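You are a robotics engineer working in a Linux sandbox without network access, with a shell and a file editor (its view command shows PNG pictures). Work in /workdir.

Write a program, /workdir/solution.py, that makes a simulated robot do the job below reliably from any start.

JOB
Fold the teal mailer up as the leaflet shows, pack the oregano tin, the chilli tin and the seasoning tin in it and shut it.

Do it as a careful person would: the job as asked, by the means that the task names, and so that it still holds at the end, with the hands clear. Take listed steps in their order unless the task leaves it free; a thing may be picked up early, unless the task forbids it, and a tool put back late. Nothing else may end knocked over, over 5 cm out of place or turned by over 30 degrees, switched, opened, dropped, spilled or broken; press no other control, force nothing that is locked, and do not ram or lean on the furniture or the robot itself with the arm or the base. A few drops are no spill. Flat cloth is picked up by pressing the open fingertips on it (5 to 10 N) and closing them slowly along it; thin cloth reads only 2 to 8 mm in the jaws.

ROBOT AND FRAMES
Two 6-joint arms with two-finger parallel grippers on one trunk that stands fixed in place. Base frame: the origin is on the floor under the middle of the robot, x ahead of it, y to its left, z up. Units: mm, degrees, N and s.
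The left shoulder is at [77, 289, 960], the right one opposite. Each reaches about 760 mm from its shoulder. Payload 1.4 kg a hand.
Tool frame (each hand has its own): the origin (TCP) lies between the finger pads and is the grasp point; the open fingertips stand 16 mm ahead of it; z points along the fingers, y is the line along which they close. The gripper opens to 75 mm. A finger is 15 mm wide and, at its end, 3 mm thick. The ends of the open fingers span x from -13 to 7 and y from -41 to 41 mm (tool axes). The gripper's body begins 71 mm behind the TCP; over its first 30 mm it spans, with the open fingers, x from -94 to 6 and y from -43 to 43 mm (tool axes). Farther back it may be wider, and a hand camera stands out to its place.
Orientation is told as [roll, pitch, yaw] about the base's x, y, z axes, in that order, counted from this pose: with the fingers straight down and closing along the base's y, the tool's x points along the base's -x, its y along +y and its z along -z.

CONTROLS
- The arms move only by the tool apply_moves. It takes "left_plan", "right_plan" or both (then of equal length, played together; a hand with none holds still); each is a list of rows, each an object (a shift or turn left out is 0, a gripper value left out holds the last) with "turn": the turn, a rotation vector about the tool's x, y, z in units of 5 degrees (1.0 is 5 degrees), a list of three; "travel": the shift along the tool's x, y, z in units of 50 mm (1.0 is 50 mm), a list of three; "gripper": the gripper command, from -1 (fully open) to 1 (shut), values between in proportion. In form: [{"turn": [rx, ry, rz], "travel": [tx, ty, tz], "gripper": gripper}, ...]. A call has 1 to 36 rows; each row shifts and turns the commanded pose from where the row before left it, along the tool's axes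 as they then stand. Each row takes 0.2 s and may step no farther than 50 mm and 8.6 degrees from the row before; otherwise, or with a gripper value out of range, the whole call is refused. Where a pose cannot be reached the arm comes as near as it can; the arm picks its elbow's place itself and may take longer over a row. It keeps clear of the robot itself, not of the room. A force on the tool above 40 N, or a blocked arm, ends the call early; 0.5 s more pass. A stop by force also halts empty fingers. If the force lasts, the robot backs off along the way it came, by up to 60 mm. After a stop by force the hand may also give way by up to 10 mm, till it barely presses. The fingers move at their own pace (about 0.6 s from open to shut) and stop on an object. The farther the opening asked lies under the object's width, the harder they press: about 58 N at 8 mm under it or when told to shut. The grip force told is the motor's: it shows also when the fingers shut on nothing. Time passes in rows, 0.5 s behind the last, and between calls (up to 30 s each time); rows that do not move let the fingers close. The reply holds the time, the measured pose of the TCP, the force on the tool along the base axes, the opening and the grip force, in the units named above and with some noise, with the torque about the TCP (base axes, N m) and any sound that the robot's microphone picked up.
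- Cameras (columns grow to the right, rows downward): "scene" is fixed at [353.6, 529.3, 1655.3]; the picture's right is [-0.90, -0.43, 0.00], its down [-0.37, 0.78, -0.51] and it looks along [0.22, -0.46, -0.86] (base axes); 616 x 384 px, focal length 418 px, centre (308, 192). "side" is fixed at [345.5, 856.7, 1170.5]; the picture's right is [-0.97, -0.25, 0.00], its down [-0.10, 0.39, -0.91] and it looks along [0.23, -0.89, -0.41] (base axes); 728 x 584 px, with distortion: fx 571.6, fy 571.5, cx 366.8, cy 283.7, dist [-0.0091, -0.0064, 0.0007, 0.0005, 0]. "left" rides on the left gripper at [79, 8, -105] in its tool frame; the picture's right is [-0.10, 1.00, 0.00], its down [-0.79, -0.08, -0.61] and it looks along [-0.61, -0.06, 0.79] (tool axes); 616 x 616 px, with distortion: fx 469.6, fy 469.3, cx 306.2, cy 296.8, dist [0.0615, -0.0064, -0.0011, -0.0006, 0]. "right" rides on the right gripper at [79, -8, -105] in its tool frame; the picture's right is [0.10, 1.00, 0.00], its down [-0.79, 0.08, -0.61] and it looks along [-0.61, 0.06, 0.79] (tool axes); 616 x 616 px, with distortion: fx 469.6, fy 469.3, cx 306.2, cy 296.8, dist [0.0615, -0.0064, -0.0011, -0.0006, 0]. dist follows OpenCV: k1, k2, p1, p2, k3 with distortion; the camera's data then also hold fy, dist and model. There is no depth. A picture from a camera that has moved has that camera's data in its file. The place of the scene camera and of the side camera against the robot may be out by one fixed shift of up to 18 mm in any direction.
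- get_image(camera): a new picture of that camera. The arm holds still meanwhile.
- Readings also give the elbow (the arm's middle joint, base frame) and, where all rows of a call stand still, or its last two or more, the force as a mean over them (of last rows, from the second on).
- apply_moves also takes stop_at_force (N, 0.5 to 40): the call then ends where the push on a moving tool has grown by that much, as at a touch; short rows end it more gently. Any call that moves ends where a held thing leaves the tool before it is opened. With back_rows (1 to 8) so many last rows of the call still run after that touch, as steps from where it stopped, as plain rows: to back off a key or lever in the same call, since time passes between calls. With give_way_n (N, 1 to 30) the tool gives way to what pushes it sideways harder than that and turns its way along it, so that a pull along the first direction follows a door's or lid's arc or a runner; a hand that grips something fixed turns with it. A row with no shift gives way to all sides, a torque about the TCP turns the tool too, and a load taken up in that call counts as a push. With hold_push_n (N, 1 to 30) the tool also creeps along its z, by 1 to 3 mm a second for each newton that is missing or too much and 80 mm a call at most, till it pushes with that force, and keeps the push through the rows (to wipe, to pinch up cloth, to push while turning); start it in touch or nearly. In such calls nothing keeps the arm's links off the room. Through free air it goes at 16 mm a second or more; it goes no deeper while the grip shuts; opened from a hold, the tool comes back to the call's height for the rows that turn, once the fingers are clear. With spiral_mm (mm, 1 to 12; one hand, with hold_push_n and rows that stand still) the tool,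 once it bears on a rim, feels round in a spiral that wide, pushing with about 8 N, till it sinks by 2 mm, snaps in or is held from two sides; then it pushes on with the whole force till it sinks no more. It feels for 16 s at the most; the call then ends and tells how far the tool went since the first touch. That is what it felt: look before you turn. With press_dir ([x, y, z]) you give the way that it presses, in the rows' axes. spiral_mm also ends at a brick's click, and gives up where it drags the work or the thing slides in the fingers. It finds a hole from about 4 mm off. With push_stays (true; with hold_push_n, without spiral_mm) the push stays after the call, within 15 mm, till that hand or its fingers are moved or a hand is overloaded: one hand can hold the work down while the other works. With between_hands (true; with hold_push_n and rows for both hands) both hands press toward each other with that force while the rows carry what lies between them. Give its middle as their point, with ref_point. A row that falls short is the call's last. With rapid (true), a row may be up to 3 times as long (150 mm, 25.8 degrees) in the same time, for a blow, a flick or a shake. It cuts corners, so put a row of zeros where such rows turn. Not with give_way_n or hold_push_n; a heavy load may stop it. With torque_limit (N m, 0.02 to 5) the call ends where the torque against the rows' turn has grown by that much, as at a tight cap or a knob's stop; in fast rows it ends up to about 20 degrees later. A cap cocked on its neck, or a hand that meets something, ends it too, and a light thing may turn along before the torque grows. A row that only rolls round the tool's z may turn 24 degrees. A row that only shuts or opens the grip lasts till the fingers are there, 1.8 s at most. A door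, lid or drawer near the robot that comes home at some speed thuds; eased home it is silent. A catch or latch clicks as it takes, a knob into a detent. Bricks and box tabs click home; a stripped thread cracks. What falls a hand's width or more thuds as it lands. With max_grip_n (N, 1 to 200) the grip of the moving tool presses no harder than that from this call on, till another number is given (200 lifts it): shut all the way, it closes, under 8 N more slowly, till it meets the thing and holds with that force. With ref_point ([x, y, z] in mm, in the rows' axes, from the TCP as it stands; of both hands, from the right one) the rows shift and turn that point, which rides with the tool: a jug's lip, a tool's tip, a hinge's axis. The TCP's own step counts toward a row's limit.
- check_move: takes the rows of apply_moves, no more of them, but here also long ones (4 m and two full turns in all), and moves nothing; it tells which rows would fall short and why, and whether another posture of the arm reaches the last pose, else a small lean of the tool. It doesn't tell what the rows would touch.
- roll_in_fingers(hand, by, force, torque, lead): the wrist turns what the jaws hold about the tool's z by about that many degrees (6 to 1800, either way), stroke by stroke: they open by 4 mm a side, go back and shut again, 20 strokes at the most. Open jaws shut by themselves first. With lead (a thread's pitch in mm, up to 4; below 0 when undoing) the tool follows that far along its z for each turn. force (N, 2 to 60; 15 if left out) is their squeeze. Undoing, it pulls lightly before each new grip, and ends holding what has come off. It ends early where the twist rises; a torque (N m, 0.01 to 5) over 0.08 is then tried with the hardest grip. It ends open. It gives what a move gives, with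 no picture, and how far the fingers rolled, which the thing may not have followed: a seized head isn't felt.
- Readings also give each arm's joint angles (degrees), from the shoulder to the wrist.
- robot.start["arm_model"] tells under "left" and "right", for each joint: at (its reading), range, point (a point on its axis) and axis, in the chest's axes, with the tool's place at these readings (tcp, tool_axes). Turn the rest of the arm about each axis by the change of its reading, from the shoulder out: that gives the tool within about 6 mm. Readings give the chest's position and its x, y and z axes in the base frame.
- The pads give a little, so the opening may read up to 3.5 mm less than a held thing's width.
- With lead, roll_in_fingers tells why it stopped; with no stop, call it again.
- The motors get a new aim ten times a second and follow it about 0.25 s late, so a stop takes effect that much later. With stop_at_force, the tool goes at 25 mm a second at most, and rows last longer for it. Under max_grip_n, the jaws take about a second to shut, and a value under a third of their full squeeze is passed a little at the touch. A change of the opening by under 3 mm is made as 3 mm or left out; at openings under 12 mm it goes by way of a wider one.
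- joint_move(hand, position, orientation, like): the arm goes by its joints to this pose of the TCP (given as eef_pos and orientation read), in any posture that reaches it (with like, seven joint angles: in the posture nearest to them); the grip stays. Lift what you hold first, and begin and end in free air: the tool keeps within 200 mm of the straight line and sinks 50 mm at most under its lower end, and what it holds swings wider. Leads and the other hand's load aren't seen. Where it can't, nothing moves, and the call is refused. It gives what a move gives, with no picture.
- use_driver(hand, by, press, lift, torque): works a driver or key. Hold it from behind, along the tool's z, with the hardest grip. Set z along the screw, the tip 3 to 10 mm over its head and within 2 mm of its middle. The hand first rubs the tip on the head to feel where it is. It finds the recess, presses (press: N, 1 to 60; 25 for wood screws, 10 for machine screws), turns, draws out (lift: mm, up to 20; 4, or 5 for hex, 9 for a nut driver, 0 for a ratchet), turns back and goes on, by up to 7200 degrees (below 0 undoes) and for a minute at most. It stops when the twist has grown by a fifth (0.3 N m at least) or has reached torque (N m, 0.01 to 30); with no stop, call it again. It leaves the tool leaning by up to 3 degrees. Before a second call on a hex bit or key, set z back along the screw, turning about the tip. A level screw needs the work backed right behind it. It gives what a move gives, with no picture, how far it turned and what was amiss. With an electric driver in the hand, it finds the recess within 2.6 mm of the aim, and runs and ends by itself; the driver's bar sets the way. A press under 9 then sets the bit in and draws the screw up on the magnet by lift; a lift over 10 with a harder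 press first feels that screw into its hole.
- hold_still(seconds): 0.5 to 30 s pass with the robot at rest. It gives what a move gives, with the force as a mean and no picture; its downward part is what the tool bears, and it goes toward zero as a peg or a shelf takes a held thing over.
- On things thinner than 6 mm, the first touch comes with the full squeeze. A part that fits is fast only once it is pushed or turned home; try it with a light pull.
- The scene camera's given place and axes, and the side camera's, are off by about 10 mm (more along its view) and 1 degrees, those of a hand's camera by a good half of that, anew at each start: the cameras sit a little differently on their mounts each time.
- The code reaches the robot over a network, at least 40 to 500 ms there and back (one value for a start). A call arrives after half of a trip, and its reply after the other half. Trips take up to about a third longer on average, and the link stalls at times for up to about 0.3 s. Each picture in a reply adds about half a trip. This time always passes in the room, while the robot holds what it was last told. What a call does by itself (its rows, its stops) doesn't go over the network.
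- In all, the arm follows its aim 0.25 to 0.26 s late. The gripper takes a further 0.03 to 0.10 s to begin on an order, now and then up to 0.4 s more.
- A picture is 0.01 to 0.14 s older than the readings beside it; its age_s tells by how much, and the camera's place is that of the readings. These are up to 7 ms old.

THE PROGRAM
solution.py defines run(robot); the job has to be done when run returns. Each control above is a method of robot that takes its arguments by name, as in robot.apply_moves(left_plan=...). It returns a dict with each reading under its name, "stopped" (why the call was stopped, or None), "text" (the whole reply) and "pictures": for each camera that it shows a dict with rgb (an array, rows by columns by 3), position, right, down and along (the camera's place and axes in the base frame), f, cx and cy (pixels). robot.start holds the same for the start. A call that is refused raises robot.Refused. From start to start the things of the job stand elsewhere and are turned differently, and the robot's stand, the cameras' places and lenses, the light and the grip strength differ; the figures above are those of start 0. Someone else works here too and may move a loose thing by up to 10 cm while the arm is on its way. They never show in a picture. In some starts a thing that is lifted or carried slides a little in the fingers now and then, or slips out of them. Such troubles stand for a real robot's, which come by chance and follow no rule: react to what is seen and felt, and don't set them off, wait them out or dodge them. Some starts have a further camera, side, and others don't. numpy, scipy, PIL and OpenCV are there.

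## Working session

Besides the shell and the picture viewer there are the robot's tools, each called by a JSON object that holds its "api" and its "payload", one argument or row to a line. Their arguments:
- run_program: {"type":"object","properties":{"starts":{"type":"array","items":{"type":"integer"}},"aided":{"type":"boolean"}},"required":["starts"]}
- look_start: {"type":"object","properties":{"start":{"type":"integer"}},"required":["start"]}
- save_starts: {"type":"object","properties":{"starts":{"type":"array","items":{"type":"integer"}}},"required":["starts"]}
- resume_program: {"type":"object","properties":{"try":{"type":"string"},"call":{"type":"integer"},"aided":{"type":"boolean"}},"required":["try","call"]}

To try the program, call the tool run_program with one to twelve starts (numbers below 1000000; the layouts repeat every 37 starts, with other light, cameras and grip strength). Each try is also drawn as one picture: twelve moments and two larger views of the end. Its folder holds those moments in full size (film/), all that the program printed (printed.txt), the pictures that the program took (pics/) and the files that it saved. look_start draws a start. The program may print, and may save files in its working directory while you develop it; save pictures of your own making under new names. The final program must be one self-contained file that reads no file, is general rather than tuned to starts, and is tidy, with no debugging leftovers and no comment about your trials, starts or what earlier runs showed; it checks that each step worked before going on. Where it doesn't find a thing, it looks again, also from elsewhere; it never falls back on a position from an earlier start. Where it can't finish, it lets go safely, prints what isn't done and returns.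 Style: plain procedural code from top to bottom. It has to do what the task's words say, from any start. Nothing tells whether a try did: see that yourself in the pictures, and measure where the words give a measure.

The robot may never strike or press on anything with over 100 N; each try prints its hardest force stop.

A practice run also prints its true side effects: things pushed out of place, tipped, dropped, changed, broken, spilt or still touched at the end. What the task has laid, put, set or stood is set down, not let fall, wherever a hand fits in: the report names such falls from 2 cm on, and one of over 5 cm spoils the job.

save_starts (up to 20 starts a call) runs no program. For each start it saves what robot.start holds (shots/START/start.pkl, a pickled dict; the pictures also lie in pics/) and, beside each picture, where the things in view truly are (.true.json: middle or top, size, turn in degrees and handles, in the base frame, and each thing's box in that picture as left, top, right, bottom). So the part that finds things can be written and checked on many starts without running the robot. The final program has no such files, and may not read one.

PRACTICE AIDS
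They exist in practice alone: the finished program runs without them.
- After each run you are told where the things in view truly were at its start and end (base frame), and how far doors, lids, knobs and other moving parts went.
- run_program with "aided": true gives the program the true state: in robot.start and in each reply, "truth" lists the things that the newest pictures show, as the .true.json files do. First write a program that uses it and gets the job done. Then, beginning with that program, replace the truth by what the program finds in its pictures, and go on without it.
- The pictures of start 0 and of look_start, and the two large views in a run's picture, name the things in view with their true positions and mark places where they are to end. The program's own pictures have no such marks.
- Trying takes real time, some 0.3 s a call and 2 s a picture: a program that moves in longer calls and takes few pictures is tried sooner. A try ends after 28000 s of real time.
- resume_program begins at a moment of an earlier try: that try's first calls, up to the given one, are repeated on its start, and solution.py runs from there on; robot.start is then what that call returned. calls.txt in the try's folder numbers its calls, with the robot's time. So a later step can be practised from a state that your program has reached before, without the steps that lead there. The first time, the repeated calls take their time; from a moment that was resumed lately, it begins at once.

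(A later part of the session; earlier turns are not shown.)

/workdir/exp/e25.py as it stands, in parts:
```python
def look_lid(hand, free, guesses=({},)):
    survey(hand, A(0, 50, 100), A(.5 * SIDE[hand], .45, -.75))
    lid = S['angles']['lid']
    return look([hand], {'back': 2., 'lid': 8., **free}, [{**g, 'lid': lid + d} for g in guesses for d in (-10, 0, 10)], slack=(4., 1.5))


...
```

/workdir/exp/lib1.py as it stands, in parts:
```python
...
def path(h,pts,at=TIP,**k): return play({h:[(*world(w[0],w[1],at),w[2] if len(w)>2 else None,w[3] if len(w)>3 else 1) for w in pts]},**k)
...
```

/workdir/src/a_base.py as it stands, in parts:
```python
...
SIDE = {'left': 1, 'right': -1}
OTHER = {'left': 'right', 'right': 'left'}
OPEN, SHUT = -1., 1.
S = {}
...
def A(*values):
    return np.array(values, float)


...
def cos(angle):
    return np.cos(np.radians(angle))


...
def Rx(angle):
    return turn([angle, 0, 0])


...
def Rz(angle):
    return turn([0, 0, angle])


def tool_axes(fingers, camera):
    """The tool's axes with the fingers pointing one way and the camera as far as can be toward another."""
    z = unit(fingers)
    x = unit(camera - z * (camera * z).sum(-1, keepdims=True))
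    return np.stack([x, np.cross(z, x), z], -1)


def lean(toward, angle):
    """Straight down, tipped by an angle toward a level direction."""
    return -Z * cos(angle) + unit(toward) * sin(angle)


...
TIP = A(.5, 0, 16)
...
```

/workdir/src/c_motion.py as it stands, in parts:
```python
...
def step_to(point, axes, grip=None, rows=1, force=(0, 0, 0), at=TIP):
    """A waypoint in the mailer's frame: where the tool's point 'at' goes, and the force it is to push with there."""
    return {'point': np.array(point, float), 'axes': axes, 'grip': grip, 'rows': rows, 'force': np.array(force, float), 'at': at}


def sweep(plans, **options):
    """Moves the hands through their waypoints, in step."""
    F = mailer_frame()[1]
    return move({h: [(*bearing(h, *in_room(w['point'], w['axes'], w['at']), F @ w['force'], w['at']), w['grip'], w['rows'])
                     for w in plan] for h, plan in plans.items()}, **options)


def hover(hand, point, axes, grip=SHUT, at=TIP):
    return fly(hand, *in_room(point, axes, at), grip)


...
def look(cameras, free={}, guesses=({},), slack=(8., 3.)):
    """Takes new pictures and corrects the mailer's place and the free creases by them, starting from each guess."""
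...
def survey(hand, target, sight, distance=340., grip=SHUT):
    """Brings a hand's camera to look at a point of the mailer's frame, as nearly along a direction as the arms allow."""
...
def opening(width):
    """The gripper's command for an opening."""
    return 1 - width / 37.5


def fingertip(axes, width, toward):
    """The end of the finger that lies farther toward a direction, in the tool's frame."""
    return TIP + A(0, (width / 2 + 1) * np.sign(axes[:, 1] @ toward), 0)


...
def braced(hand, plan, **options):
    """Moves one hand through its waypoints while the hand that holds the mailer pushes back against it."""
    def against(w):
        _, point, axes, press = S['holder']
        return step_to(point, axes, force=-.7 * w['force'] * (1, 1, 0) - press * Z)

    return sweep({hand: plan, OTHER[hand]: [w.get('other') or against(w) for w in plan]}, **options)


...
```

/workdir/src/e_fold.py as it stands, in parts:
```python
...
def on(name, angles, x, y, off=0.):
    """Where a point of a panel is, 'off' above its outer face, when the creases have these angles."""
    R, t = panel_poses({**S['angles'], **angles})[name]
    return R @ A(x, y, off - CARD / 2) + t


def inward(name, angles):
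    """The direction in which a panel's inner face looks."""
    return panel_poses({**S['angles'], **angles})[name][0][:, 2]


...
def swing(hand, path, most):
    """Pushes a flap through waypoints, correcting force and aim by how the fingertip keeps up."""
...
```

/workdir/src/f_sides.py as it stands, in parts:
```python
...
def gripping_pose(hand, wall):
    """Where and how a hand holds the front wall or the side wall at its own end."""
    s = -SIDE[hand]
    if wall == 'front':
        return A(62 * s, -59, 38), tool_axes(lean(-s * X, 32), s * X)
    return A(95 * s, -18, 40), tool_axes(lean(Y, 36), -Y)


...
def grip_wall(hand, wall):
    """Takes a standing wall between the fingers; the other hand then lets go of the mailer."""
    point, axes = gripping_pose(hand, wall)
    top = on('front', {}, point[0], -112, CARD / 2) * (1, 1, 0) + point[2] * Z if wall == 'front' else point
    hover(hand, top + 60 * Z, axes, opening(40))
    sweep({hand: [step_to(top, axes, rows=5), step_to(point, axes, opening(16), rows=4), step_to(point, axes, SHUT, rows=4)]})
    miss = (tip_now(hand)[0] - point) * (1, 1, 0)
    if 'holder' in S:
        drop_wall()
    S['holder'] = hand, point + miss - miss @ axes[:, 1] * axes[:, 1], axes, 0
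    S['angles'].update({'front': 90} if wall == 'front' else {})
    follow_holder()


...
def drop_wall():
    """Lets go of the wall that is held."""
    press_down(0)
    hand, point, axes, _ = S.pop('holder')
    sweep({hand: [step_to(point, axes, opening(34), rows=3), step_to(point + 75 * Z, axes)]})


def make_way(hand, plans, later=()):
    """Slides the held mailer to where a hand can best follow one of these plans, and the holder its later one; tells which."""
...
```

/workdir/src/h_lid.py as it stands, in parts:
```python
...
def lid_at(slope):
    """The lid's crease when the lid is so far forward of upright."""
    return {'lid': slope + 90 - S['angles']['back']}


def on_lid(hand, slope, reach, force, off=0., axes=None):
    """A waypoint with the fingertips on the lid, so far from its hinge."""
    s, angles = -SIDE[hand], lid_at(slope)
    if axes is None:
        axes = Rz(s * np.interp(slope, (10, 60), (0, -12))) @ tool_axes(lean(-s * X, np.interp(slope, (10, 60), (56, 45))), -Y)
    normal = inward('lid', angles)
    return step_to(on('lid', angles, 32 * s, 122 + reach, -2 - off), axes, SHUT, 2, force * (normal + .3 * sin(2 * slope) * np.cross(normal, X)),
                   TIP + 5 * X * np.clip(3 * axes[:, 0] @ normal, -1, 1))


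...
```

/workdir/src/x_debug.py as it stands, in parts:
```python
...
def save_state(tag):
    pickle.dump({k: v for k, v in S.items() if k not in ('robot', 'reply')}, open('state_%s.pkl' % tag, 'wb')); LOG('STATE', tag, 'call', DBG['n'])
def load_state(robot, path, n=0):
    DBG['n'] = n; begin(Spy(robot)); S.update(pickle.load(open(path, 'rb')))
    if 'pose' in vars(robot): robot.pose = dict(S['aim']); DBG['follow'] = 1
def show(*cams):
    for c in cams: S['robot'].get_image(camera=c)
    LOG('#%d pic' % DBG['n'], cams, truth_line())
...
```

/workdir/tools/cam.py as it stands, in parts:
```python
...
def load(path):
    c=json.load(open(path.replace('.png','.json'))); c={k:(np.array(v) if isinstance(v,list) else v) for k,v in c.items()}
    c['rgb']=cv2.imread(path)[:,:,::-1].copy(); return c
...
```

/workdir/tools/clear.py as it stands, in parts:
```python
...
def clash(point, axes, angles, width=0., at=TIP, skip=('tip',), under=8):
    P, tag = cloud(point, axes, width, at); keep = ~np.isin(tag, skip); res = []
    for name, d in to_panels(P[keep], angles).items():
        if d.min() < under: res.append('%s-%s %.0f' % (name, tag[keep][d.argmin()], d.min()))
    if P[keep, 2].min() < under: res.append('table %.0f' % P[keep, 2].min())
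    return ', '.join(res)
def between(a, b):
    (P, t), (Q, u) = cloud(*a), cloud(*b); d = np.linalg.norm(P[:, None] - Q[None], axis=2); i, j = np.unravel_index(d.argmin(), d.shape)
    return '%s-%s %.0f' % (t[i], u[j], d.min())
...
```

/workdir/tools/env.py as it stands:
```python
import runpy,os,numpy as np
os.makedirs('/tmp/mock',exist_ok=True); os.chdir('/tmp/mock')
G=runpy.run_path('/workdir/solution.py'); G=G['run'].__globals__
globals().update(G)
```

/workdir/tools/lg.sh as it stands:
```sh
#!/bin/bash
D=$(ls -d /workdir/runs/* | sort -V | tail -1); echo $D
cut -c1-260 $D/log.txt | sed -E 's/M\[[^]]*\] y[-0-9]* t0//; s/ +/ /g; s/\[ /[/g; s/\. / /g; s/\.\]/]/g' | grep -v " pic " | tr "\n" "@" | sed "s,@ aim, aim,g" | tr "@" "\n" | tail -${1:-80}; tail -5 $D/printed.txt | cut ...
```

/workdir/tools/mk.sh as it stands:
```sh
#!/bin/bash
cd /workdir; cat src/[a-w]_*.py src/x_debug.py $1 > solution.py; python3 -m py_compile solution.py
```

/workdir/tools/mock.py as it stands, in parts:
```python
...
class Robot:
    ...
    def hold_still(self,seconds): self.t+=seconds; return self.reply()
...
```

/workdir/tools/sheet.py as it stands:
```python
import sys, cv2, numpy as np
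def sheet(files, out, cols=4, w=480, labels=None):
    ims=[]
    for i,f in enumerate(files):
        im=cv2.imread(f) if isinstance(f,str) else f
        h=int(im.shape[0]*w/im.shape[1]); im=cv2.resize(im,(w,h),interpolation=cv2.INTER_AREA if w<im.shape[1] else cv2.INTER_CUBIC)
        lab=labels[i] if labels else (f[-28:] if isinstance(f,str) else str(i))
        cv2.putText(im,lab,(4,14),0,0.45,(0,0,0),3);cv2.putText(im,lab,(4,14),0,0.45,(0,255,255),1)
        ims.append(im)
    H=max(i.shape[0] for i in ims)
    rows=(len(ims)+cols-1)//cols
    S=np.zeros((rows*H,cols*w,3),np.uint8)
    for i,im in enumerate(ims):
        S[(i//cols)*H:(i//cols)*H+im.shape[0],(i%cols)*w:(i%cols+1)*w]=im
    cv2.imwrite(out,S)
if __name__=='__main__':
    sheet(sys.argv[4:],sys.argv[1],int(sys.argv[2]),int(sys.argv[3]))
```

```bash
cd /workdir; tools/lg.sh 2>/dev/null | sed -E 's/(be|fe|in|out|top)[RL][=~][-0-9]* //g' | cut -c1-230 | head -60; ls runs/044_start12 runs/044_start12/pics; ls view; cat tools/sides.py
```

```text
/workdir/runs/044_start12
make_way left 0 [420 100 -95] 13.0
#442 t859 R[95.6 -23.8 39.8] F[0 1 -2] w9 | back=90 front=90 lid=-7 tuck=58 wL=77 wR=78 
#443 t861 R[78.8 -54.9 42.7] F[4 -5 -0] w9 | M[431 88 743] y-95 t1 back=90 front=90 lid=-7 tuck=58 wL~77 wR=78 
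#444 t863 R[97.9 -24.2 38.2] F[1 -1 7] w9 | back=90 front=90 lid=-7 tuck=58 wL~77 wR=78 
#445 t865 R[96.7 -21.8 36.9] F[2 -1 10] w9 | back=90 front=90 lid=-7 tuck=58 wL~77 wR=78 
#446 t867 L[-34.2 73.2 233 ] F[1 3 3] w0 | back=90 front=90 lid=-7 tuck=58 wL=77 wR=78 
#447 t868 L[-35.6 49.3 198.2] F[0 6 2] w0 R[97.6 -22.6 36.7] F[2 1 11] w9 | back=90 front=90 lid=-3 tuck=59 wL=77 wR=78  aim [-32 48.7 200.7] f 0.7 lag -2.4 [3.5 -0.7 2.3]
#448 t869 L[-30.7 41.5 191.3] F[1 4 2] w0 R[97.5 -22.9 36.7] F[2 0 9] w9 | back=90 front=90 lid=3 tuck=59 wL=77 wR=78  aim [-32 39.2 195.6] f 1.8 lag -3.9 [-1.5 -2.8 3.7]
#449 t871 L[-32.2 29.9 183.6] F[1 6 3] w0 R[97.4 -23 36.6] F[2 2 10] w9 | back=91 front=90 lid=11 tuck=60 wL=77 wR=78  aim [-32 31 189.5] f 2.9 lag -4.7 [-0.1 0.4 4.8]
#450 t872 L[-31 30.5 180.6] F[-0 3 3] w0 R[97.3 -23.1 36.5] F[0 1 10] w9 | back=91 front=90 lid=13 tuck=60 wL=77 wR=78  aim [-32 24.3 182.5] f 3.6 lag -1.9 [-1.4 -7.1 0.5]
#451 t873 L[-32.3 31.9 179.5] F[-1 3 5] w0 R[96.9 -23.4 36.8] F[0 2 9] w9 | back=91 front=90 lid=13 tuck=59 wL=77 wR=78  aim [-32 19.2 175.1] f 4.8 lag 2.7 [-0.3 -14.1 -6.3]
#453 t876 R[96.2 -21.4 39.3] F[1 -0 1] w9 | back=91 front=90 lid=14 tuck=58 wL=77 wR=78 
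#454 t878 R[106 -29.6 100.3] F[-3 2 -3] w34 | back=91 front=90 lid=13 tuck=25 wL=77 wR=78 
#455 t880 R[151.9 105.1 169.9] F[0 -13 0] w0 | back=91 front~90 lid=13 tuck=44 wL=77 wR=78 
#456 t883 R[35 85.5 98.8] F[-0 3 1] w0 | back=91 front=90 lid=14 tuck=44 wL=77 wR=78 
STATE m call 457
#458 t884 L[-43.5 -8.2 138.9] F[-1 1 0] w0 R[34.4 56.3 90.4] F[-4 8 -3] w0 | back=91 front~90 lid=4 tuck=45 wL=77 wR=78  aim [-32 2.6 166.5] f 7.4 lag -20.7 [10.9 9.9 25.9]
#459 t886 L[-38.3 -9 142.5] F[-0 8 1] w0 R[34.6 46 87.3] F[-2 3 -1] w0 | back=91 front~90 lid=4 tuck=45 wL=77 wR=78  aim [-32 -10.5 156.6] f 6.9 lag -12.1 [5.9 -1.7 13.1]
#460 t887 L[-35.2 -11.2 140.8] F[3 6 1] w0 R[35.8 26.3 78.2] F[-3 6 -1] w0 | back=91 front~90 lid=4 tuck=45 wL=77 wR=78  aim [-32 -22 145.2] f 6.3 lag -9.9 [3 -10.2 4.1]
#461 t888 L[-29.1 -15.7 136.3] F[0 3 1] w0 R[39.2 9.7 68.6] F[-0 3 -1] w0 | back=91 front~90 lid=5 tuck=46 wL=77 wR=78  aim [-32 -31.7 132.3] f 5.8 lag -9.6 [-2.8 -14.9 -3.5]
#462 t890 L[-27.1 -18.2 130.1] F[-1 2 3] w0 R[44.1 -6.1 56.7] F[-4 5 -1] w0 | back=91 front~90 lid=8 tuck=49 wL=77 wR=78  aim [-32 -38.8 118.1] f 5.4 lag -12.0 [-4.5 -19.2 -10.9]
#464 t891 L[-32.2 -10.7 131.8] F[-1 0 1] w0 R[48.4 -8.6 48.7] F[3 -2 1] w0 | back=91 front~90 lid=6 tuck=55 wL=77 wR=78  aim [-32 -43.1 105.1] f 9.4 lag -18.9 [1 -29.6 -24 ]
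#465 t893 L[-26.9 -9.3 130.5] F[-1 -0 4] w0 R[51.8 -6.8 44.5] F[-3 6 -2] w0 | back=91 front~90 lid=8 tuck=57 wL=77 wR=78  aim [-32 -46.8 94.2] f 8.5 lag -24.2 [-4.2 -34.8 -33.4]
#466 t894 L[-26 -14.9 115 ] F[-3 -3 4] w0 R[55.2 -12 38.5] F[3 -3 0] w0 | back=91 front~90 lid=11 tuck=56 wL=72 wR=78  aim [-32 -49 84.9] f 7.6 lag -25.2 [-4.9 -31.2 -27 ]
#467 t895 L[-27.2 -23.9 100.2] F[2 3 -1] w0 R[55.7 -12.2 37.2] F[-0 2 1] w0 | back=91 front~90 lid=10 tuck=56 wL=66 wR=79  aim [-32 -52 75.7] f 6.2 lag -22.5 [-3.7 -25.4 -21.6]
STATE n call 468
#469 t898 L[-33.6 -18.1 131.3] F[-3 -7 -2] w0 R[71.6 -39.2 17.6] F[-0 1 4] w0 | M[289 81 751] y-77 t6 back=90 front~90 lid=8 tuck=50 wL=64 wR=71 
#471 t901 L[-51 -74 53.3] F[-4 -4 18] w0 R[69.6 -17.6 12.3] F[4 -6 5] w0 | back=90 front~90 lid=18 tuck~50 wL=65 wR=71 
#474 t917 L[-31.9 -35.4 137 ] F[4 5 -1] w0 R[32.3 23.9 129.3] F[1 -2 -3] w0 | back=90 front~90 tuck=53 wL=70 wR=74 
STATE z call 476
runs/044_start12:
calls.txt
film
film.png
log.txt
pics
printed.txt
rec.pkl
solution.py
state_m.pkl
state_n.pkl
state_z.pkl

runs/044_start12/pics:
510_left.json
510_left.png
521_side.json
521_side.png
527_side.json
527_side.png
533_side.json
533_side.png
538_side.json
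538_side.png
540_side.json
540_side.png
543_side.json
543_side.png
545_side.json
545_side.png
546_left.json
546_left.png
a.png
b.png
import sys,glob,cv2; sys.path.insert(0,'/workdir/tools')
from sheet import sheet
D=sorted(glob.glob('/workdir/runs/*'))[-1]
x0,y0,x1,y1=map(int,sys.argv[1:5]); n=int(sys.argv[5]) if len(sys.argv)>5 else 12; pat=sys.argv[6] if len(sys.argv)>6 else 'side'
fs=[f for f in sorted(glob.glob(D+'/pics/*%s.png'%pat)) if '/000_' not in f][-n:]
sheet([cv2.imread(f)[y0:y1,x0:x1] for f in fs],'/workdir/view/a.png',4 if n<=12 else 5,400 if n<=12 else 360,[f[-12:] for f in fs])
```

```bash
cd /workdir; python3 -c "
import json
t=json.load(open('shots/12/pics/000_scene.true.json'))
t = t if isinstance(t,list) else t.get('things',t)
for x in t: print(x)
" | cut -c1-330; cat tools/clear.py
```

```text
{'name': 'teal mailer', 'centre': [379.0, 58.0, 741.0], 'size': [196.0, 118.0, 3.0], 'yaw': -66.0, 'tilt': 0, 'foot_top_z': [740.0, 743.0], 'box': [303, 212, 370, 283]}
{'name': 'oregano tin', 'centre': [316.0, -319.0, 753.0], 'size': [47.0, 47.0, 18.0], 'yaw': -66.0, 'tilt': 0, 'foot_top_z': [744.0, 762.0]}
{'name': 'teal mailer inside', 'top': [383.0, 60.0, 743.0], 'size': [152.0, 91.0], 'yaw': -66.0}
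{'name': 'chilli tin', 'centre': [390.0, -296.0, 753.0], 'size': [47.0, 47.0, 18.0], 'yaw': -83.0, 'tilt': 0, 'foot_top_z': [744.0, 762.0], 'box': [355, 145, 372, 155]}
{'name': 'seasoning tin', 'centre': [465.0, -273.0, 753.0], 'size': [47.0, 47.0, 18.0], 'yaw': -69.0, 'tilt': 0, 'foot_top_z': [744.0, 762.0], 'box': [327, 143, 345, 157]}
{'name': 'teal mailer front wall', 'centre': [297.0, 21.0, 741.0], 'moves': 'turns', 'axis': [-0.41, 0.91, 0.0], 'pivot': [326.0, 34.0, 741.0], 'now': 0.0, 'shut_open': [90.0, 0.0], 'box': [352, 211, 399, 278]}
{'name': 'teal mailer left front ear', 'centre': [248.0, 132.0, 741.0], 'handles': [[243.0, 153.0, 741.0]], 'moves': 'turns', 'axis': [0.91, 0.41, 0.0], 'pivot': [257.0, 107.0, 741.0], 'now': -0.0, 'shut_open': [90.0, 0.0], 'box': [371, 275, 401, 300]}
{'name': 'teal mailer left outer wall', 'centre': [326.0, 177.0, 741.0], 'moves': 'turns', 'axis': [0.91, 0.41, 0.0], 'pivot': [339.0, 148.0, 741.0], 'now': -0.0, 'shut_open': [90.0, 0.0], 'box': [312, 278, 377, 311]}
{'name': 'teal mailer right front ear', 'centre': [348.0, -89.0, 741.0], 'handles': [[360.0, -106.0, 741.0]], 'moves': 'turns', 'axis': [-0.91, -0.41, 0.0], 'pivot': [335.0, -66.0, 741.0], 'now': -0.0, 'shut_open': [90.0, 0.0], 'box': [349, 196, 377, 213]}
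{'name': 'teal mailer left wall top', 'centre': [312.0, 209.0, 741.0], 'moves': 'turns', 'axis': [0.91, 0.41, 0.0], 'pivot': [313.0, 205.0, 741.0], 'now': 0.0, 'shut_open': [90.0, 0.0], 'box': [317, 305, 376, 313]}
{'name': 'narrow packing tray', 'centre': [390.0, -296.0, 745.0], 'size': [120.0, 250.0, 11.0], 'yaw': -73.0, 'tilt': 0, 'foot_top_z': [740.0, 751.0], 'box': [319, 138, 411, 167]}
{'name': 'teal mailer right outer wall', 'centre': [433.0, -60.0, 741.0], 'moves': 'turns', 'axis': [-0.91, -0.41, 0.0], 'pivot': [420.0, -31.0, 741.0], 'now': -0.0, 'shut_open': [90.0, 0.0], 'box': [299, 194, 352, 216]}
{'name': 'teal mailer back wall', 'centre': [462.0, 96.0, 741.0], 'moves': 'turns', 'axis': [0.41, -0.91, 0.0], 'pivot': [433.0, 83.0, 741.0], 'now': -0.0, 'shut_open': [90.0, 0.0], 'box': [276, 216, 312, 286]}
{'name': 'teal mailer left inner wall', 'centre': [297.0, 240.0, 741.0], 'handles': [[288.0, 261.0, 741.0]], 'moves': 'turns', 'axis': [0.91, 0.41, 0.0], 'pivot': [310.0, 212.0, 741.0], 'now': 0.0, 'shut_open': [90.0, 0.0], 'box': [318, 308, 382, 344]}
{'name': 'teal mailer left back ear', 'centre': [411.0, 206.0, 741.0], 'handles': [[399.0, 223.0, 741.0]], 'moves': 'turns', 'axis': [0.91, 0.41, 0.0], 'pivot': [423.0, 182.0, 741.0], 'now': 0.0, 'shut_open': [90.0, 0.0], 'box': [282, 282, 313, 308]}
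{'name': 'teal mailer right wall top', 'centre': [447.0, -92.0, 741.0], 'moves': 'turns', 'axis': [-0.91, -0.41, 0.0], 'pivot': [446.0, -89.0, 741.0], 'now': 0.0, 'shut_open': [90.0, 0.0], 'box': [301, 193, 346, 197]}
# offline clearance helpers; exec after env.py
def hand_cloud(width=0.):
    P = []; tag = []
    for h in (0, 4, 8, 14, 20, 30, 42, 55, 70, 78):
        x0 = np.interp(h, [0, 30, 55, 70, 78], [-5, -26, -45, -70, -93]); th = np.interp(h, [0, 28, 72, 85], [2, 6.5, 14, 28])
        for x in np.linspace(x0, 6, int((6 - x0) / 8) + 2):
            for s in (1, -1):
                for y in (width / 2, min(width / 2 + th, max(43, width / 2 + 4))): P.append((x, s * y, 16 - h)); tag.append('tip' if h < 15 else 'finger')
    for h in (84, 105):
        for x in np.linspace(-94, 6, 9):
            for y in np.linspace(-43, 43, 7): P.append((x, y, 16 - h)); tag.append('rail')
    for h in np.arange(110, 231, 15):
        for a in range(0, 360, 30): P.append((-44 + 31 * cos(a), 31 * sin(a), 16 - h)); tag.append('cyl')
    for x in (70, 88, 106):
        for y in (-27, 0, 27):
            for h in (112, 135, 158): P.append((x, y, 16 - h)); tag.append('cam')
    for x in (15, 35, 55): P.append((x, 0, -130)); tag.append('cam')
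    return np.array(P), np.array(tag)
def cloud(point, axes, width=0., at=TIP):
    P, tag = hand_cloud(width); return (P - at) @ axes.T + point, tag
def to_panels(P, angles):
    out = {}
    for name, (R, t) in panel_poses(angles).items():
        L = (P - t) @ R; o = np.float32(PANELS[name][3])
        d2 = np.array([max(0, -cv2.pointPolygonTest(o, (float(a), float(b)), True)) for a, b in L[:, :2]])
        out[name] = np.hypot(d2, L[:, 2]) - 1.45
    return out
def clash(point, axes, angles, width=0., at=TIP, skip=('tip',), under=8):
    P, tag = cloud(point, axes, width, at); keep = ~np.isin(tag, skip); res = []
    for name, d in to_panels(P[keep], angles).items():
        if d.min() < under: res.append('%s-%s %.0f' % (name, tag[keep][d.argmin()], d.min()))
    if P[keep, 2].min() < under: res.append('table %.0f' % P[keep, 2].min())
    return ', '.join(res)
def between(a, b):
    (P, t), (Q, u) = cloud(*a), cloud(*b); d = np.linalg.norm(P[:, None] - Q[None], axis=2); i, j = np.unravel_index(d.argmin(), d.shape)
    return '%s-%s %.0f' % (t[i], u[j], d.min())
def marg(hand, point, axes, at=TIP, place=None):
    return float(margin(hand, *in_room(point, axes, at, place)))
```

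```bash
cd /workdir; ls start0/pics pics an | head -80; ls view
```

```text
an:
a1.py
a1.txt
a2.py
a3.py
a4.py
a5.py
lay.py
layouts.pkl
poses.pkl

pics:

start0/pics:
000_left.json
000_left.png
000_right.json
000_right.png
000_scene.json
000_scene.png
000_side.json
000_side.png
a.png
b.png
```

```bash
cd /workdir; python3 - <<'E'
import cv2,sys
sys.path.insert(0,'tools')
from sheet import sheet
import glob
fs=sorted(glob.glob('runs/044_start12/pics/*side.png'))
sheet([cv2.imread(f)[200:500,100:560] for f in fs[:4]]+[cv2.imread('runs/044_start12/pics/510_left.png'),cv2.imread('runs/044_start12/pics/546_left.png')],'view/a.png',3,560,['']*6)
E
```

```text
(no output)
```

View /workdir/view/a.png

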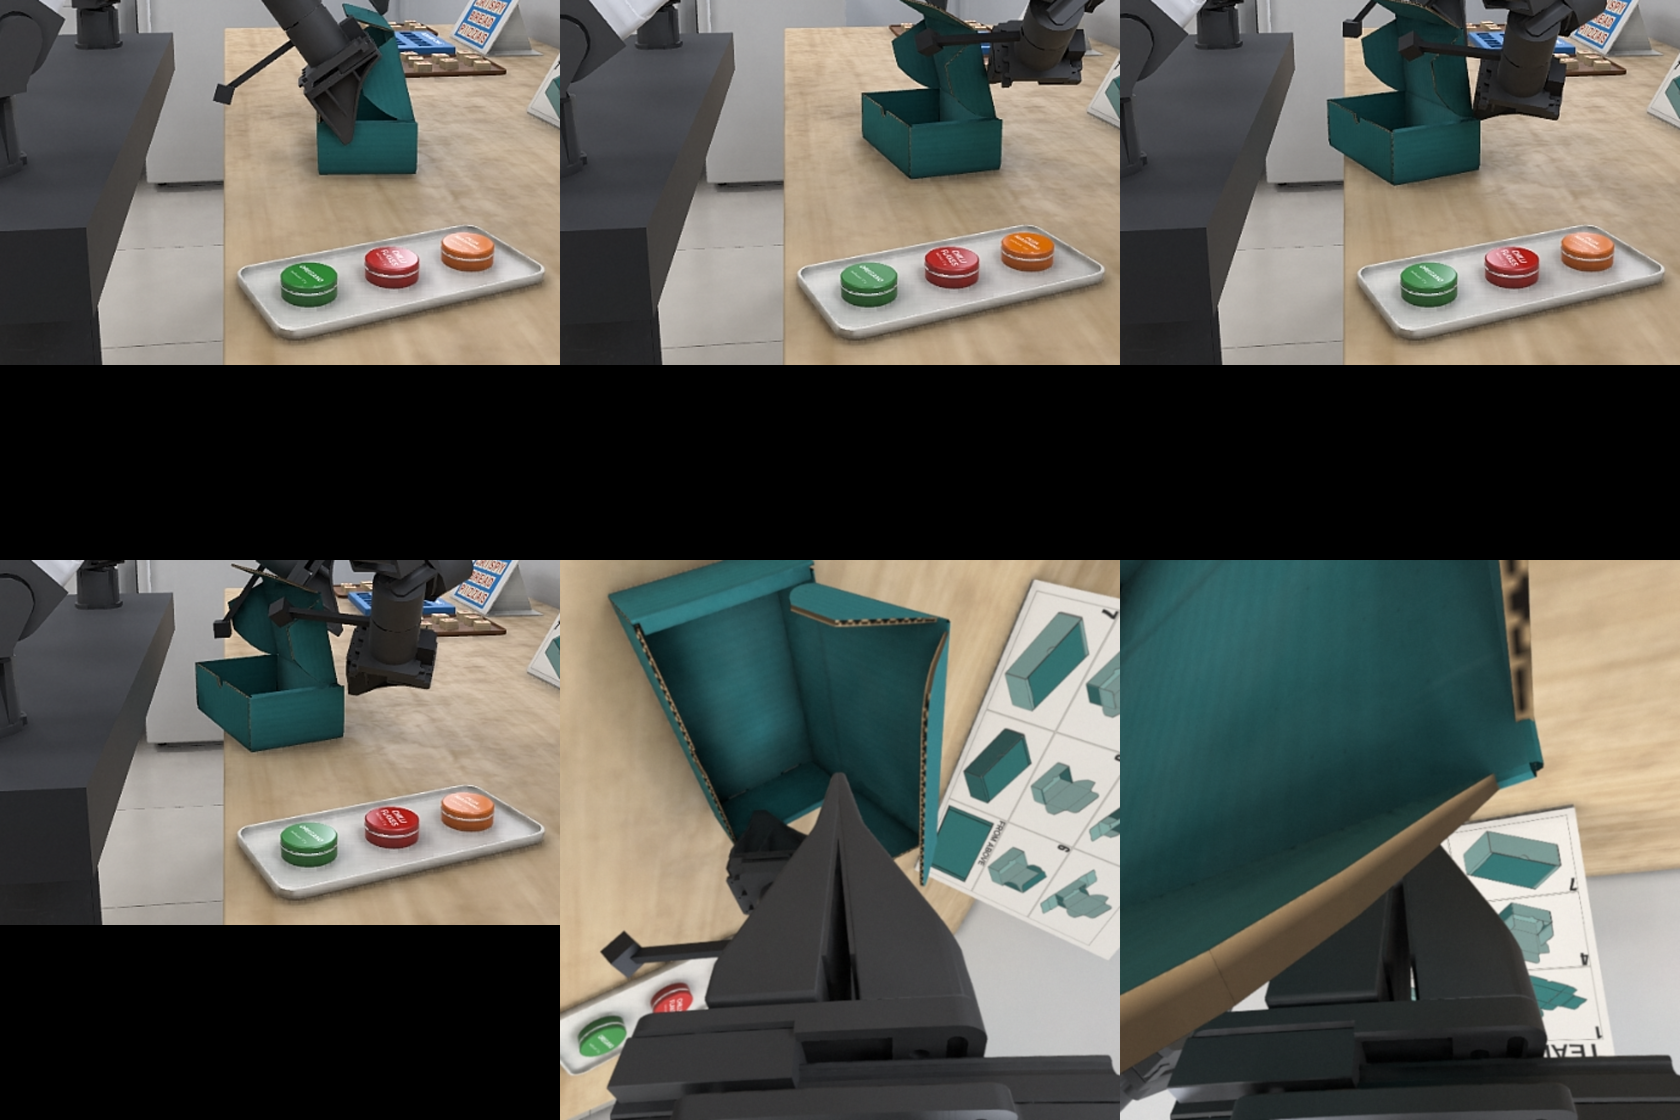

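```bash
cd /workdir; python3 - <<'E'
s=open('src/h_lid.py').read()
i=s.index('def on_lid(')
s=s[:i]+'''def look_lid(hand, free, guesses=({},), slack=(4., 1.5)):
    """Looks at the open box from above and the hand's own side."""
    survey(hand, A(0, 30, 90), A(.5 * SIDE[hand], .45, -.75))
    lid = S['angles']['lid']
    return look([hand], {'back': 2., 'lid': 8., **free}, [{**g, 'lid': lid + d} for g in guesses for d in (-10, 0, 10)], slack)


def astride(rake):
    """The left hand's axes with its fingers astride the lid's front edge."""
    return Rx(rake) @ tool_axes(lean(X, 20), -X)


def closing_path(stages):
    """The way of the fingers that bring the lid down, one on the tuck flap and the other on the lid or a gap over it."""
    path = []
    for slope, tuck, rake, gap in stages:
        angles, axes = {**lid_at(slope), 'tuck': tuck}, astride(rake)
        point, normal = on('tuck', angles, 15, 272, -1), inward('lid', angles)
        width = min(68, ((point - on('lid', angles, 0, 200)) @ normal + gap) / -(Rx(rake) @ Y @ normal))
        bend = np.clip(6.6 * (tuck - S['angles']['tuck']), 10, 300) / 36
        force = bend * inward('tuck', angles) + max(0, 4.5 * slope - bend * (36 + 114 * cos(tuck))) / 80 * normal
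        path.append(step_to(point, axes, opening(width), 2, force, fingertip(axes, width - 2, -Y) + 5 * X))
    return path


def pressing_path(stages):
    """The way of the rear finger that presses the lid home."""
    return [step_to(on('lid', lid_at(slope), 15, 204, -1), astride(rake), opening(width), 2, -force * Z, fingertip(astride(rake), width - 2, Y) + 5 * X)
            for slope, rake, width, force in stages]


def shut_lid():
    """Brings the lid down with its wings and tuck flap inside the walls, and presses it home."""
    def lowering():
        slope, tuck = S['angles']['back'] + S['angles']['lid'] - 90, S['angles']['tuck']
        return closing_path([(angle, tuck + np.interp(angle, (5, 15, 25, 36), (1, 4, 8, 15)), 0, 99) for angle in np.linspace(slope, 36, 6)])

    def curling():
        return closing_path([(42, 81, 8, 10), (46, 90, 13, 4), (50, 100, 18, 0), (53, 108, 22, 0), (56, 114, 25, 0), (61, 114, 27, 0), (66, 113, 29, 0), (70, 111, 30, 0)])

    def pressing():
        return pressing_path([(70, 27, 48, 4), (70, 22, 54, 4), (70, 16, 60, 4), (72, 10, 66, 4), (78, 8, 66, 6), (85, 8, 66, 8), (91, 8, 66, 10), (92, 8, 66, 13)])

    axes = Rz(10) @ tool_axes(lean(-X, 55), -Y)
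    stop = lambda x, y, z: step_to((x, y, z), axes, SHUT, at=TIP + 5.5 * X)
    make_way('left', [lowering() + curling() + pressing()], [[stop(20, 61, 40), stop(130, 85, 130)]])
    drop_wall()
    hover('right', (230, -40, 150), gripping_pose('right', 'side')[1])
    look_lid('left', {'tuck': 5., 'wing L': 3., 'wing R': 3.})
    path, rest = lowering(), S['angles']['tuck']
    hover('left', path[0]['point'] + 40 * Z, path[0]['axes'], path[0]['grip'], path[0]['at'])
    save_state('l')
    swing('left', path, 6); show('side')
    S['angles'].update(**lid_at(36), tuck=rest + 15)
    look_lid('right', {'tuck': 8., 'wing R': 5.}, slack=(8., 3.))
    S['angles']['tuck'] = rest
    hover('right', (130, 85, 130), axes)
    sweep({'right': [stop(20, 72, 40), {**stop(20, 61, 40), 'rows': 3}]}); show('side'); save_state('m')
    backed = lambda w: {**w, 'other': {**stop(20, 61, 40), 'force': -max(0, w['force'][1] - 1) * Y}}
    path = [backed(w) for w in curling()]
    swing('left', path[:5], 12); show('side')
    swing('left', path[5:], 12); show('side'); save_state('n')
    braced('left', [{**w, 'other': stop(20, 64, 40)} for w in pressing()[:4]]); show('side')
    braced('left', pressing()[4:])
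    S['reply'] = S['robot'].hold_still(seconds=12); show('side')
    end = pressing()[-1]
    sweep({'left': [{**end, 'force': np.zeros(3), 'point': end['point'] + 6 * Z, 'rows': 5}, {**end, 'force': np.zeros(3), 'point': end['point'] + 70 * Z}]})
    sweep({'right': [stop(20, 80, 40), stop(130, 85, 130)]})
'''
open('src/h_lid.py','w').write(s)
s=open('src/c_motion.py').read()
s=s.replace('''    return sweep({hand: plan, OTHER[hand]: [w.get('other') or against(w) for w in plan]}, **options)''','''    if 'holder' in S:
        return sweep({hand: plan, OTHER[hand]: [against(w) for w in plan]}, **options)
    return sweep({hand: plan, **({OTHER[hand]: [w['other'] for w in plan]} if 'other' in plan[0] else {})}, **options)''')
open('src/c_motion.py','w').write(s)
s=open('src/f_sides.py').read()
s=s.replace("step_to(point + 75 * Z, axes)]})","step_to(point - 85 * axes[:, 2], axes)]})")
open('src/f_sides.py','w').write(s)
E
cat > exp/e27.py <<'E'


def run(robot):
    load_state(robot, '/workdir/runs/043_start12/state_d.pkl', 441)
    S['angles'].update(tuck=57)
    shut_lid(); show('side', 'left'); save_state('z')
E
tools/mk.sh exp/e27.py; python3 tools/mock.py 12 2>&1 | tail -5; cut -c1-200 /tmp/mock/log.txt; cat /tmp/t7.py | head -30
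```

```text
call 5 right margin (-7.9, 6, [59.0, 14.0, 118.0, 23.0, 119.0, 50.0], [299.0, -1.0, 870.0])
call 6 right margin (-3.3, 0, [54.0, 8.0, 123.0, 22.0, 117.0, 46.0], [308.0, -35.0, 880.0])
sim time 53.099999999999994 calls 39
make_way left 0 [380. 100. -88.] 12.5
#442 t2 R[ 95.  -19.1  45. ] F[0. 0. 0.] w75 |  
#443 t4 R[ 65.9 -75.7  45. ] F[0. 0. 0.] w75 |  
#444 t5 R[103.6 -28.8  28.8] F[0. 0. 0.] w75 |  
#445 t7 R[ 95.  -19.1  40. ] F[0. 0. 0.] w75 |  
#446 t8 R[ 95.  -69.1 108.8] F[0. 0. 0.] w34 |  
#447 t10 R[230. -40. 150.] F[0. 0. 0.] w0 |  
#448 t11 L[-71.8 -69.8 246.3] F[0. 0. 0.] w0 |  
#449 look 30/181 moved [ -0.7 -10.7   1. ] sd [1.8 2.9 0.4] back=89(1.8) lid=-13(4.7) tuck=57(5.0) wing L=76(3.0) wing R=77(3.0) | 
#450 t12 L[ 19.7  78.6 243.7] F[0. 0. 0.] w68 |  
STATE l call 450
#451 t13 L[ 19.4  77.3 202.8] F[0. 0. 0.] w68 |  
   aim [ 15.   44.6 202. ] f 0.3 lag -1.2 [0.2 1.1 0.7]
#452 t14 L[ 19.8  58.5 199.8] F[0. 0. 0.] w68 |  
   aim [ 15.   24.6 198.4] f 0.1 lag -0.3 [-0.1  0.   0.3]
#453 t15 L[ 19.5  38.2 191.8] F[0. 0. 0.] w68 |  
   aim [ 15.    4.8 191. ] f 0.2 lag -0.9 [0.2 0.5 0.7]
#454 t16 L[ 19.2  19.7 179.6] F[0. 0. 0.] w68 |  
   aim [ 15.  -13.6 179.9] f 0.6 lag -1.7 [0.5 0.6 1.7]
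#455 t17 L[ 19.1   4.4 164.4] F[0. 0. 0.] w68 |  
   aim [ 15.  -29.8 165.5] f 1.0 lag -2.5 [ 0.5 -0.3  2.5]
#456 t18 L[ 19.5  -6.4 146.6] F[0. 0. 0.] w68 |  
   aim [ 15.  -43.  148.1] f 1.6 lag -3.7 [ 0.2 -2.4  3.1]
#457 pic ('side',) 
#458 t21 R[146.6 -67.1 182.7] F[0. 0. 0.] w0 |  
#459 look 88/245 moved [ 0.7 -9.6  0.3] sd [1.9 1.9 0.3] back=90(1.6) lid=38(2.1) tuck=62(2.2) wing R=77(5.0) | 
#460 t23 R[130.  85. 130.] F[0. 0. 0.] w0 |  
#461 t26 R[19.  66.4 40. ] F[0. 0. 0.] w0 |  
#462 pic ('side',) 
STATE m call 462
#463 t27 L[ 17.7 -12.1 133.1] F[0. 0. 0.] w56 R[18.6 58.  38.4] F[0. 0. 0.] w0 |  
   aim [ 15.  -48.8 131.9] f 4.4 lag -8.6 [ 2.  -8.5  4.7]
#464 t28 L[ 20.1 -13.3 125.7] F[0. 0. 0.] w49 R[18.  46.2 36.5] F[0. 0. 0.] w0 |  
   aim [ 15.  -49.8 119.7] f 5.1 lag -10.3 [ -0.2 -12.    2.4]
#465 t28 L[ 20.  -15.5 115.6] F[0. 0. 0.] w44 R[17.7 36.2 35.2] F[0. 0. 0.] w0 |  
   aim [ 15.  -48.6 108.1] f 6.0 lag -10.7 [ -0.1 -11.8   2.3]
#466 t29 L[ 19.  -20.6 106. ] F[0. 0. 0.] w42 R[17.7 35.7 35.1] F[0. 0. 0.] w0 |  
   aim [ 15.  -46.2 100.1] f 5.2 lag -7.6 [ 0.8 -6.   4.7]
#467 t30 L[ 19.  -24.2  98.9] F[0. 0. 0.] w41 R[17.7 37.4 35.3] F[0. 0. 0.] w0 |  
   aim [ 15.  -44.4  93.5] f 4.1 lag -4.9 [ 0.7 -1.8  5.4]
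#468 pic ('side',) 
#469 t31 L[ 16.6 -11.7  99.8] F[0. 0. 0.] w42 R[17.7 35.8 35.1] F[0. 0. 0.] w0 |  
   aim [ 15.  -46.5  84.4] f 7.7 lag -11.0 [  3.1 -16.   -2.8]
#470 t32 L[ 19.3 -16.4  90.9] F[0. 0. 0.] w44 R[17.6 33.8 34.9] F[0. 0. 0.] w0 |  
   aim [ 15.  -48.5  75.1] f 6.9 lag -9.6 [  0.4 -12.9  -1.9]
#471 t33 L[ 20.9 -20.2  83.2] F[0. 0. 0.] w47 R[17.6 31.7 34.6] F[0. 0. 0.] w0 |  
   aim [ 15.  -50.2  67.7] f 6.1 lag -8.4 [ -1.1 -10.1  -0.5]
#472 pic ('side',) 
STATE n call 472
#473 t35 L[  8.7 -64.8  75.8] F[0. 0. 0.] w66 R[19.  69.4 40. ] F[0. 0. 0.] w0 |  
#474 pic ('side',) 
#475 t37 L[ -17.  -100.7   29.3] F[0. 0. 0.] w66 |  
#477 pic ('side',) 
#478 t51 L[ 19.7 -56.  131.1] F[0. 0. 0.] w66 |  
#479 t53 R[129.   90.4 130. ] F[0. 0. 0.] w0 |  
#481 pic ('side', 'left') 
STATE z call 481
exec(open('/workdir/tools/env.py').read()); exec(open('/workdir/tools/clear.py').read())
S.update(pickle.load(open('/workdir/runs/042_start12/state_a.pkl','rb'))); S['angles'].update(back=89,lid=-10)
H=gripping_pose('left','side')
for slant in (30,45,60):
  for name,st in (('wing R',[(-10,0),(-12,50),(-12,100)]),('tuck',[(-10,0),(-12,60),(-12,108),(10,64)])):
    if name=='tuck': S['angles'].update({'wing R':90,'wing L':90})
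    else: S['angles'].update({'wing R':0,'wing L':0})
    for (sl,a),w in zip(st,flap_path('right',name,st,slant,SHUT)):
        c=clash(w['point'],w['axes'],{**S['angles'],**lid_at(sl),name:a},3,under=8)
        print(slant,name,a,', '.join(x for x in c.split(', ') if not x.startswith(name+'-finger')),'|',between((w['point'],w['axes']),H))
```

```bash
cd /workdir; python3 - <<'E'
s=open('src/f_sides.py').read()
s=s.replace("""    sweep({hand: [step_to(point, axes, opening(34), rows=3), step_to(point - 85 * axes[:, 2], axes)]})""","""    above = point + A(0, 0, 42) - 10 * axes[:, 2]
    sweep({hand: [step_to(point, axes, opening(34), rows=3), step_to(above, axes), step_to(above + A(-100 * SIDE[hand], 0, 25), axes)]})""")
open('src/f_sides.py','w').write(s)
s=open('src/h_lid.py').read()
s=s.replace("    hover('right', (230, -40, 150), gripping_pose('right', 'side')[1])\n","")
open('src/h_lid.py','w').write(s)
E
tools/mk.sh exp/e27.py; cat > /tmp/t8.py <<'E'
exec(open('/workdir/tools/env.py').read()); exec(open('/workdir/tools/clear.py').read())
S.update(pickle.load(open('/workdir/runs/043_start12/state_d.pkl','rb'))); S['angles'].update(tuck=57)
axes = Rz(10) @ tool_axes(lean(-X, 55), -Y); B=(A(20,61,40),axes,0,TIP+5.5*X)
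st=[(-7,58,0,99),(15,62,0,99),(36,72,0,99),(42, 81, 8, 10), (46, 90, 13, 4), (50, 100, 18, 0), (53, 108, 22, 0), (56, 114, 25, 0), (61, 114, 27, 0), (66, 113, 29, 0), (70, 111, 30, 0)]
for s_,w in zip(st,closing_path(st)):
    wd=(1-w['grip'])*37.5; ang={**S['angles'],**lid_at(s_[0]),'tuck':s_[1]}
    print(s_,'w%.0f'%wd,w['force'],clash(w['point'],w['axes'],ang,wd,w['at'],skip=(),under=5),'|',between((w['point'],w['axes'],wd,w['at']),B),'|',clash(B[0],B[1],ang,0,B[3]))
st=[(70, 27, 48, 4), (70, 22, 54, 4), (70, 16, 60, 4), (72, 10, 66, 4), (78, 8, 66, 6), (85, 8, 66, 8), (91, 8, 66, 10)]
for s_,w in zip(st,pressing_path(st)):
    wd=s_[2]; ang={**S['angles'],**lid_at(s_[0]),'tuck':np.interp(s_[0],(70,80,90),(103,98,90))}
    print(s_,clash(w['point'],w['axes'],ang,wd,w['at'],skip=(),under=8),'|',between((w['point'],w['axes'],wd,w['at']),B))
E
python3 /tmp/t8.py;  python3 tools/mock.py 12 2>&1 | tail -5
```

```text
(-7, 58, 0, 99) w68 [ 0.  -0.2 -0.2] tuck-tip -0 | tip-rail 85 | back-finger 3, lid-rail 1, wing R-rail 6
(15, 62, 0, 99) w68 [ 0.  -0.2 -0.9] tuck-tip 0 | tip-rail 76 | back-finger 3, lid-finger 4
(36, 72, 0, 99) w68 [ 0.   0.8 -2.6] tuck-tip 1 | tip-rail 63 | back-finger 3, lid-finger 4
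(42, 81, 8, 10) w56 [ 0.   2.4 -3.7] tuck-tip 1 | tip-rail 75 | back-finger 3, lid-finger 4
(46, 90, 13, 4) w49 [ 0.   4.4 -4.2] lid-tip 4, tuck-tip 1 | tip-rail 80 | back-finger 3, lid-finger 4
(50, 100, 18, 0) w44 [ 0.   6.  -4.9] lid-tip -0, tuck-tip 1 | tip-cam 81 | back-finger 3, lid-finger 4
(53, 108, 22, 0) w42 [ 0.   6.1 -5. ] lid-tip -0, tuck-tip 1 | finger-cam 80 | back-finger 3, lid-finger 4
(56, 114, 25, 0) w41 [ 0.   5.8 -5. ] lid-tip -0, tuck-tip 1 | finger-cam 79 | back-finger 3, lid-finger 4
(61, 114, 27, 0) w42 [ 0.   6.1 -4.7] lid-tip -0, tuck-tip 1 | finger-cam 78 | back-finger 3, lid-finger 4
(66, 113, 29, 0) w44 [ 0.   6.5 -4.3] lid-tip -0, tuck-tip 1 | finger-cam 76 | back-finger 3, lid-finger 4
(70, 111, 30, 0) w47 [ 0.   6.8 -4. ] lid-tip -0, tuck-tip 1 | finger-cam 74 | back-finger 3, lid-finger 4
(70, 27, 48, 4) front-tip 7, lid-tip 1, tuck-tip 6 | finger-cam 77
(70, 22, 54, 4) lid-tip 1 | finger-cam 77
(70, 16, 60, 4) lid-tip 1 | finger-cam 76
(72, 10, 66, 4) lid-tip 1 | finger-cam 74
(78, 8, 66, 6) lid-tip 1 | finger-cam 70
(85, 8, 66, 8) lid-tip 1 | finger-cam 64
(91, 8, 66, 10) lid-tip 1 | finger-cam 56
sim time 52.39999999999999 calls 38
```

{"api": "resume_program", "payload": {
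  "try": "043_start12",
  "call": 441,
  "aided": true
}}

```text
start 12: the program ran to its end; ended at 925 s after 45 calls; force stops 0; side effects: gift right side is still touched; gift right inner is still touched; picture: runs/045_start12/film.png
truly, at the start (base frame, mm): teal mailer middle [379.0, 58.0, 741.0], turned -66.0 degrees; oregano tin middle [316.0, -319.0, 753.0], turned -66.0 degrees; teal mailer inside top [383.0, 60.0, 743.0], turned -66.0 degrees; chilli tin middle [390.0, -296.0, 753.0], turned -83.0 degrees; seasoning tin middle [465.0, -273.0, 753.0], turned -69.0 degrees; teal mailer front wall middle [297.0, 21.0, 741.0], turned to 0.0 degrees (shut 90.0, open 0.0); teal mailer left front ear middle [248.0, 132.0, 741.0], turned to -0.0 degrees (shut 90.0, open 0.0); teal mailer left outer wall middle [326.0, 177.0, 741.0], turned to -0.0 degrees (shut 90.0, open 0.0); teal mailer right front ear middle [348.0, -89.0, 741.0], turned to -0.0 degrees (shut 90.0, open 0.0); teal mailer left wall top middle [312.0, 209.0, 741.0], turned to 0.0 degrees (shut 90.0, open 0.0); narrow packing tray middle [390.0, -296.0, 745.0], turned -73.0 degrees; teal mailer right outer wall middle [433.0, -60.0, 741.0], turned to -0.0 degrees (shut 90.0, open 0.0); teal mailer back wall middle [462.0, 96.0, 741.0], turned to -0.0 degrees (shut 90.0, open 0.0); teal mailer left inner wall middle [297.0, 240.0, 741.0], turned to 0.0 degrees (shut 90.0, open 0.0); teal mailer left back ear middle [411.0, 206.0, 741.0], turned to 0.0 degrees (shut 90.0, open 0.0); teal mailer right wall top middle [447.0, -92.0, 741.0], turned to 0.0 degrees (shut 90.0, open 0.0)
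truly, at the end (base frame, mm): teal mailer middle [365.0, 146.0, 763.0], turned -75.0 degrees; oregano tin middle [316.0, -319.0, 753.0], turned -66.0 degrees; teal mailer inside top [369.0, 147.0, 764.0], turned -75.0 degrees; chilli tin middle [390.0, -296.0, 753.0], turned -83.0 degrees; seasoning tin middle [465.0, -273.0, 753.0], turned -69.0 degrees; teal mailer right front ear middle [359.0, 42.0, 775.0], turned to 89.5 degrees (shut 90.0, open 0.0); teal mailer right wall top middle [394.0, 44.0, 807.0], turned to 79.2 degrees (shut 90.0, open 0.0); teal mailer right inner wall middle [390.0, 53.0, 777.0], turned to 101.1 degrees (shut 90.0, open 0.0); teal mailer right outer wall middle [392.0, 47.0, 775.0], turned to 89.7 degrees (shut 90.0, open 0.0); teal mailer tuck flap middle [419.0, 122.0, 950.0], turned to 58.3 degrees (shut 90.0, open 0.0); teal mailer right lid wing middle [435.0, 47.0, 863.0], turned to 77.9 degrees (shut 90.0, open 0.0); teal mailer front wall middle [310.0, 125.0, 795.0], turned to 89.6 degrees (shut 90.0, open 0.0); teal mailer lid middle [434.0, 140.0, 878.0], turned to -1.6 degrees (shut 90.0, open 0.0); teal mailer back wall middle [425.0, 156.0, 791.0], turned to 89.9 degrees (shut 90.0, open 0.0); teal mailer left lid wing middle [389.0, 222.0, 898.0], turned to 76.8 degrees (shut 90.0, open 0.0); teal mailer left inner wall middle [345.0, 227.0, 813.0], turned to 98.2 degrees (shut 90.0, open 0.0)
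truly, parts that move: teal mailer front wall turns from 90 (shut) to 0 (open) degrees: 0 at the start, 0 to 89.6 on the way, 89.6 at the end; teal mailer left front ear turns from 90 (shut) to 0 (open) degrees: -0 at the start, -0 to -0 on the way, -0 at the end; teal mailer left outer wall turns from 90 (shut) to 0 (open) degrees: -0 at the start, -0 to -0 on the way, -0 at the end; teal mailer right front ear turns from 90 (shut) to 0 (open) degrees: -0 at the start, -0 to 90 on the way, 89.5 at the end; teal mailer left wall top turns from 90 (shut) to 0 (open) degrees: 0 at the start, 0 to 81.1 on the way, 81.1 at the end; teal mailer right outer wall turns from 90 (shut) to 0 (open) degrees: -0 at the start, -0 to 90.4 on the way, 89.7 at the end; teal mailer back wall turns from 90 (shut) to 0 (open) degrees: -0 at the start, -0 to 90.7 on the way, 89.9 at the end; teal mailer left inner wall turns from 90 (shut) to 0 (open) degrees: 0 at the start, 0 to 98.2 on the way, 98.2 at the end
```

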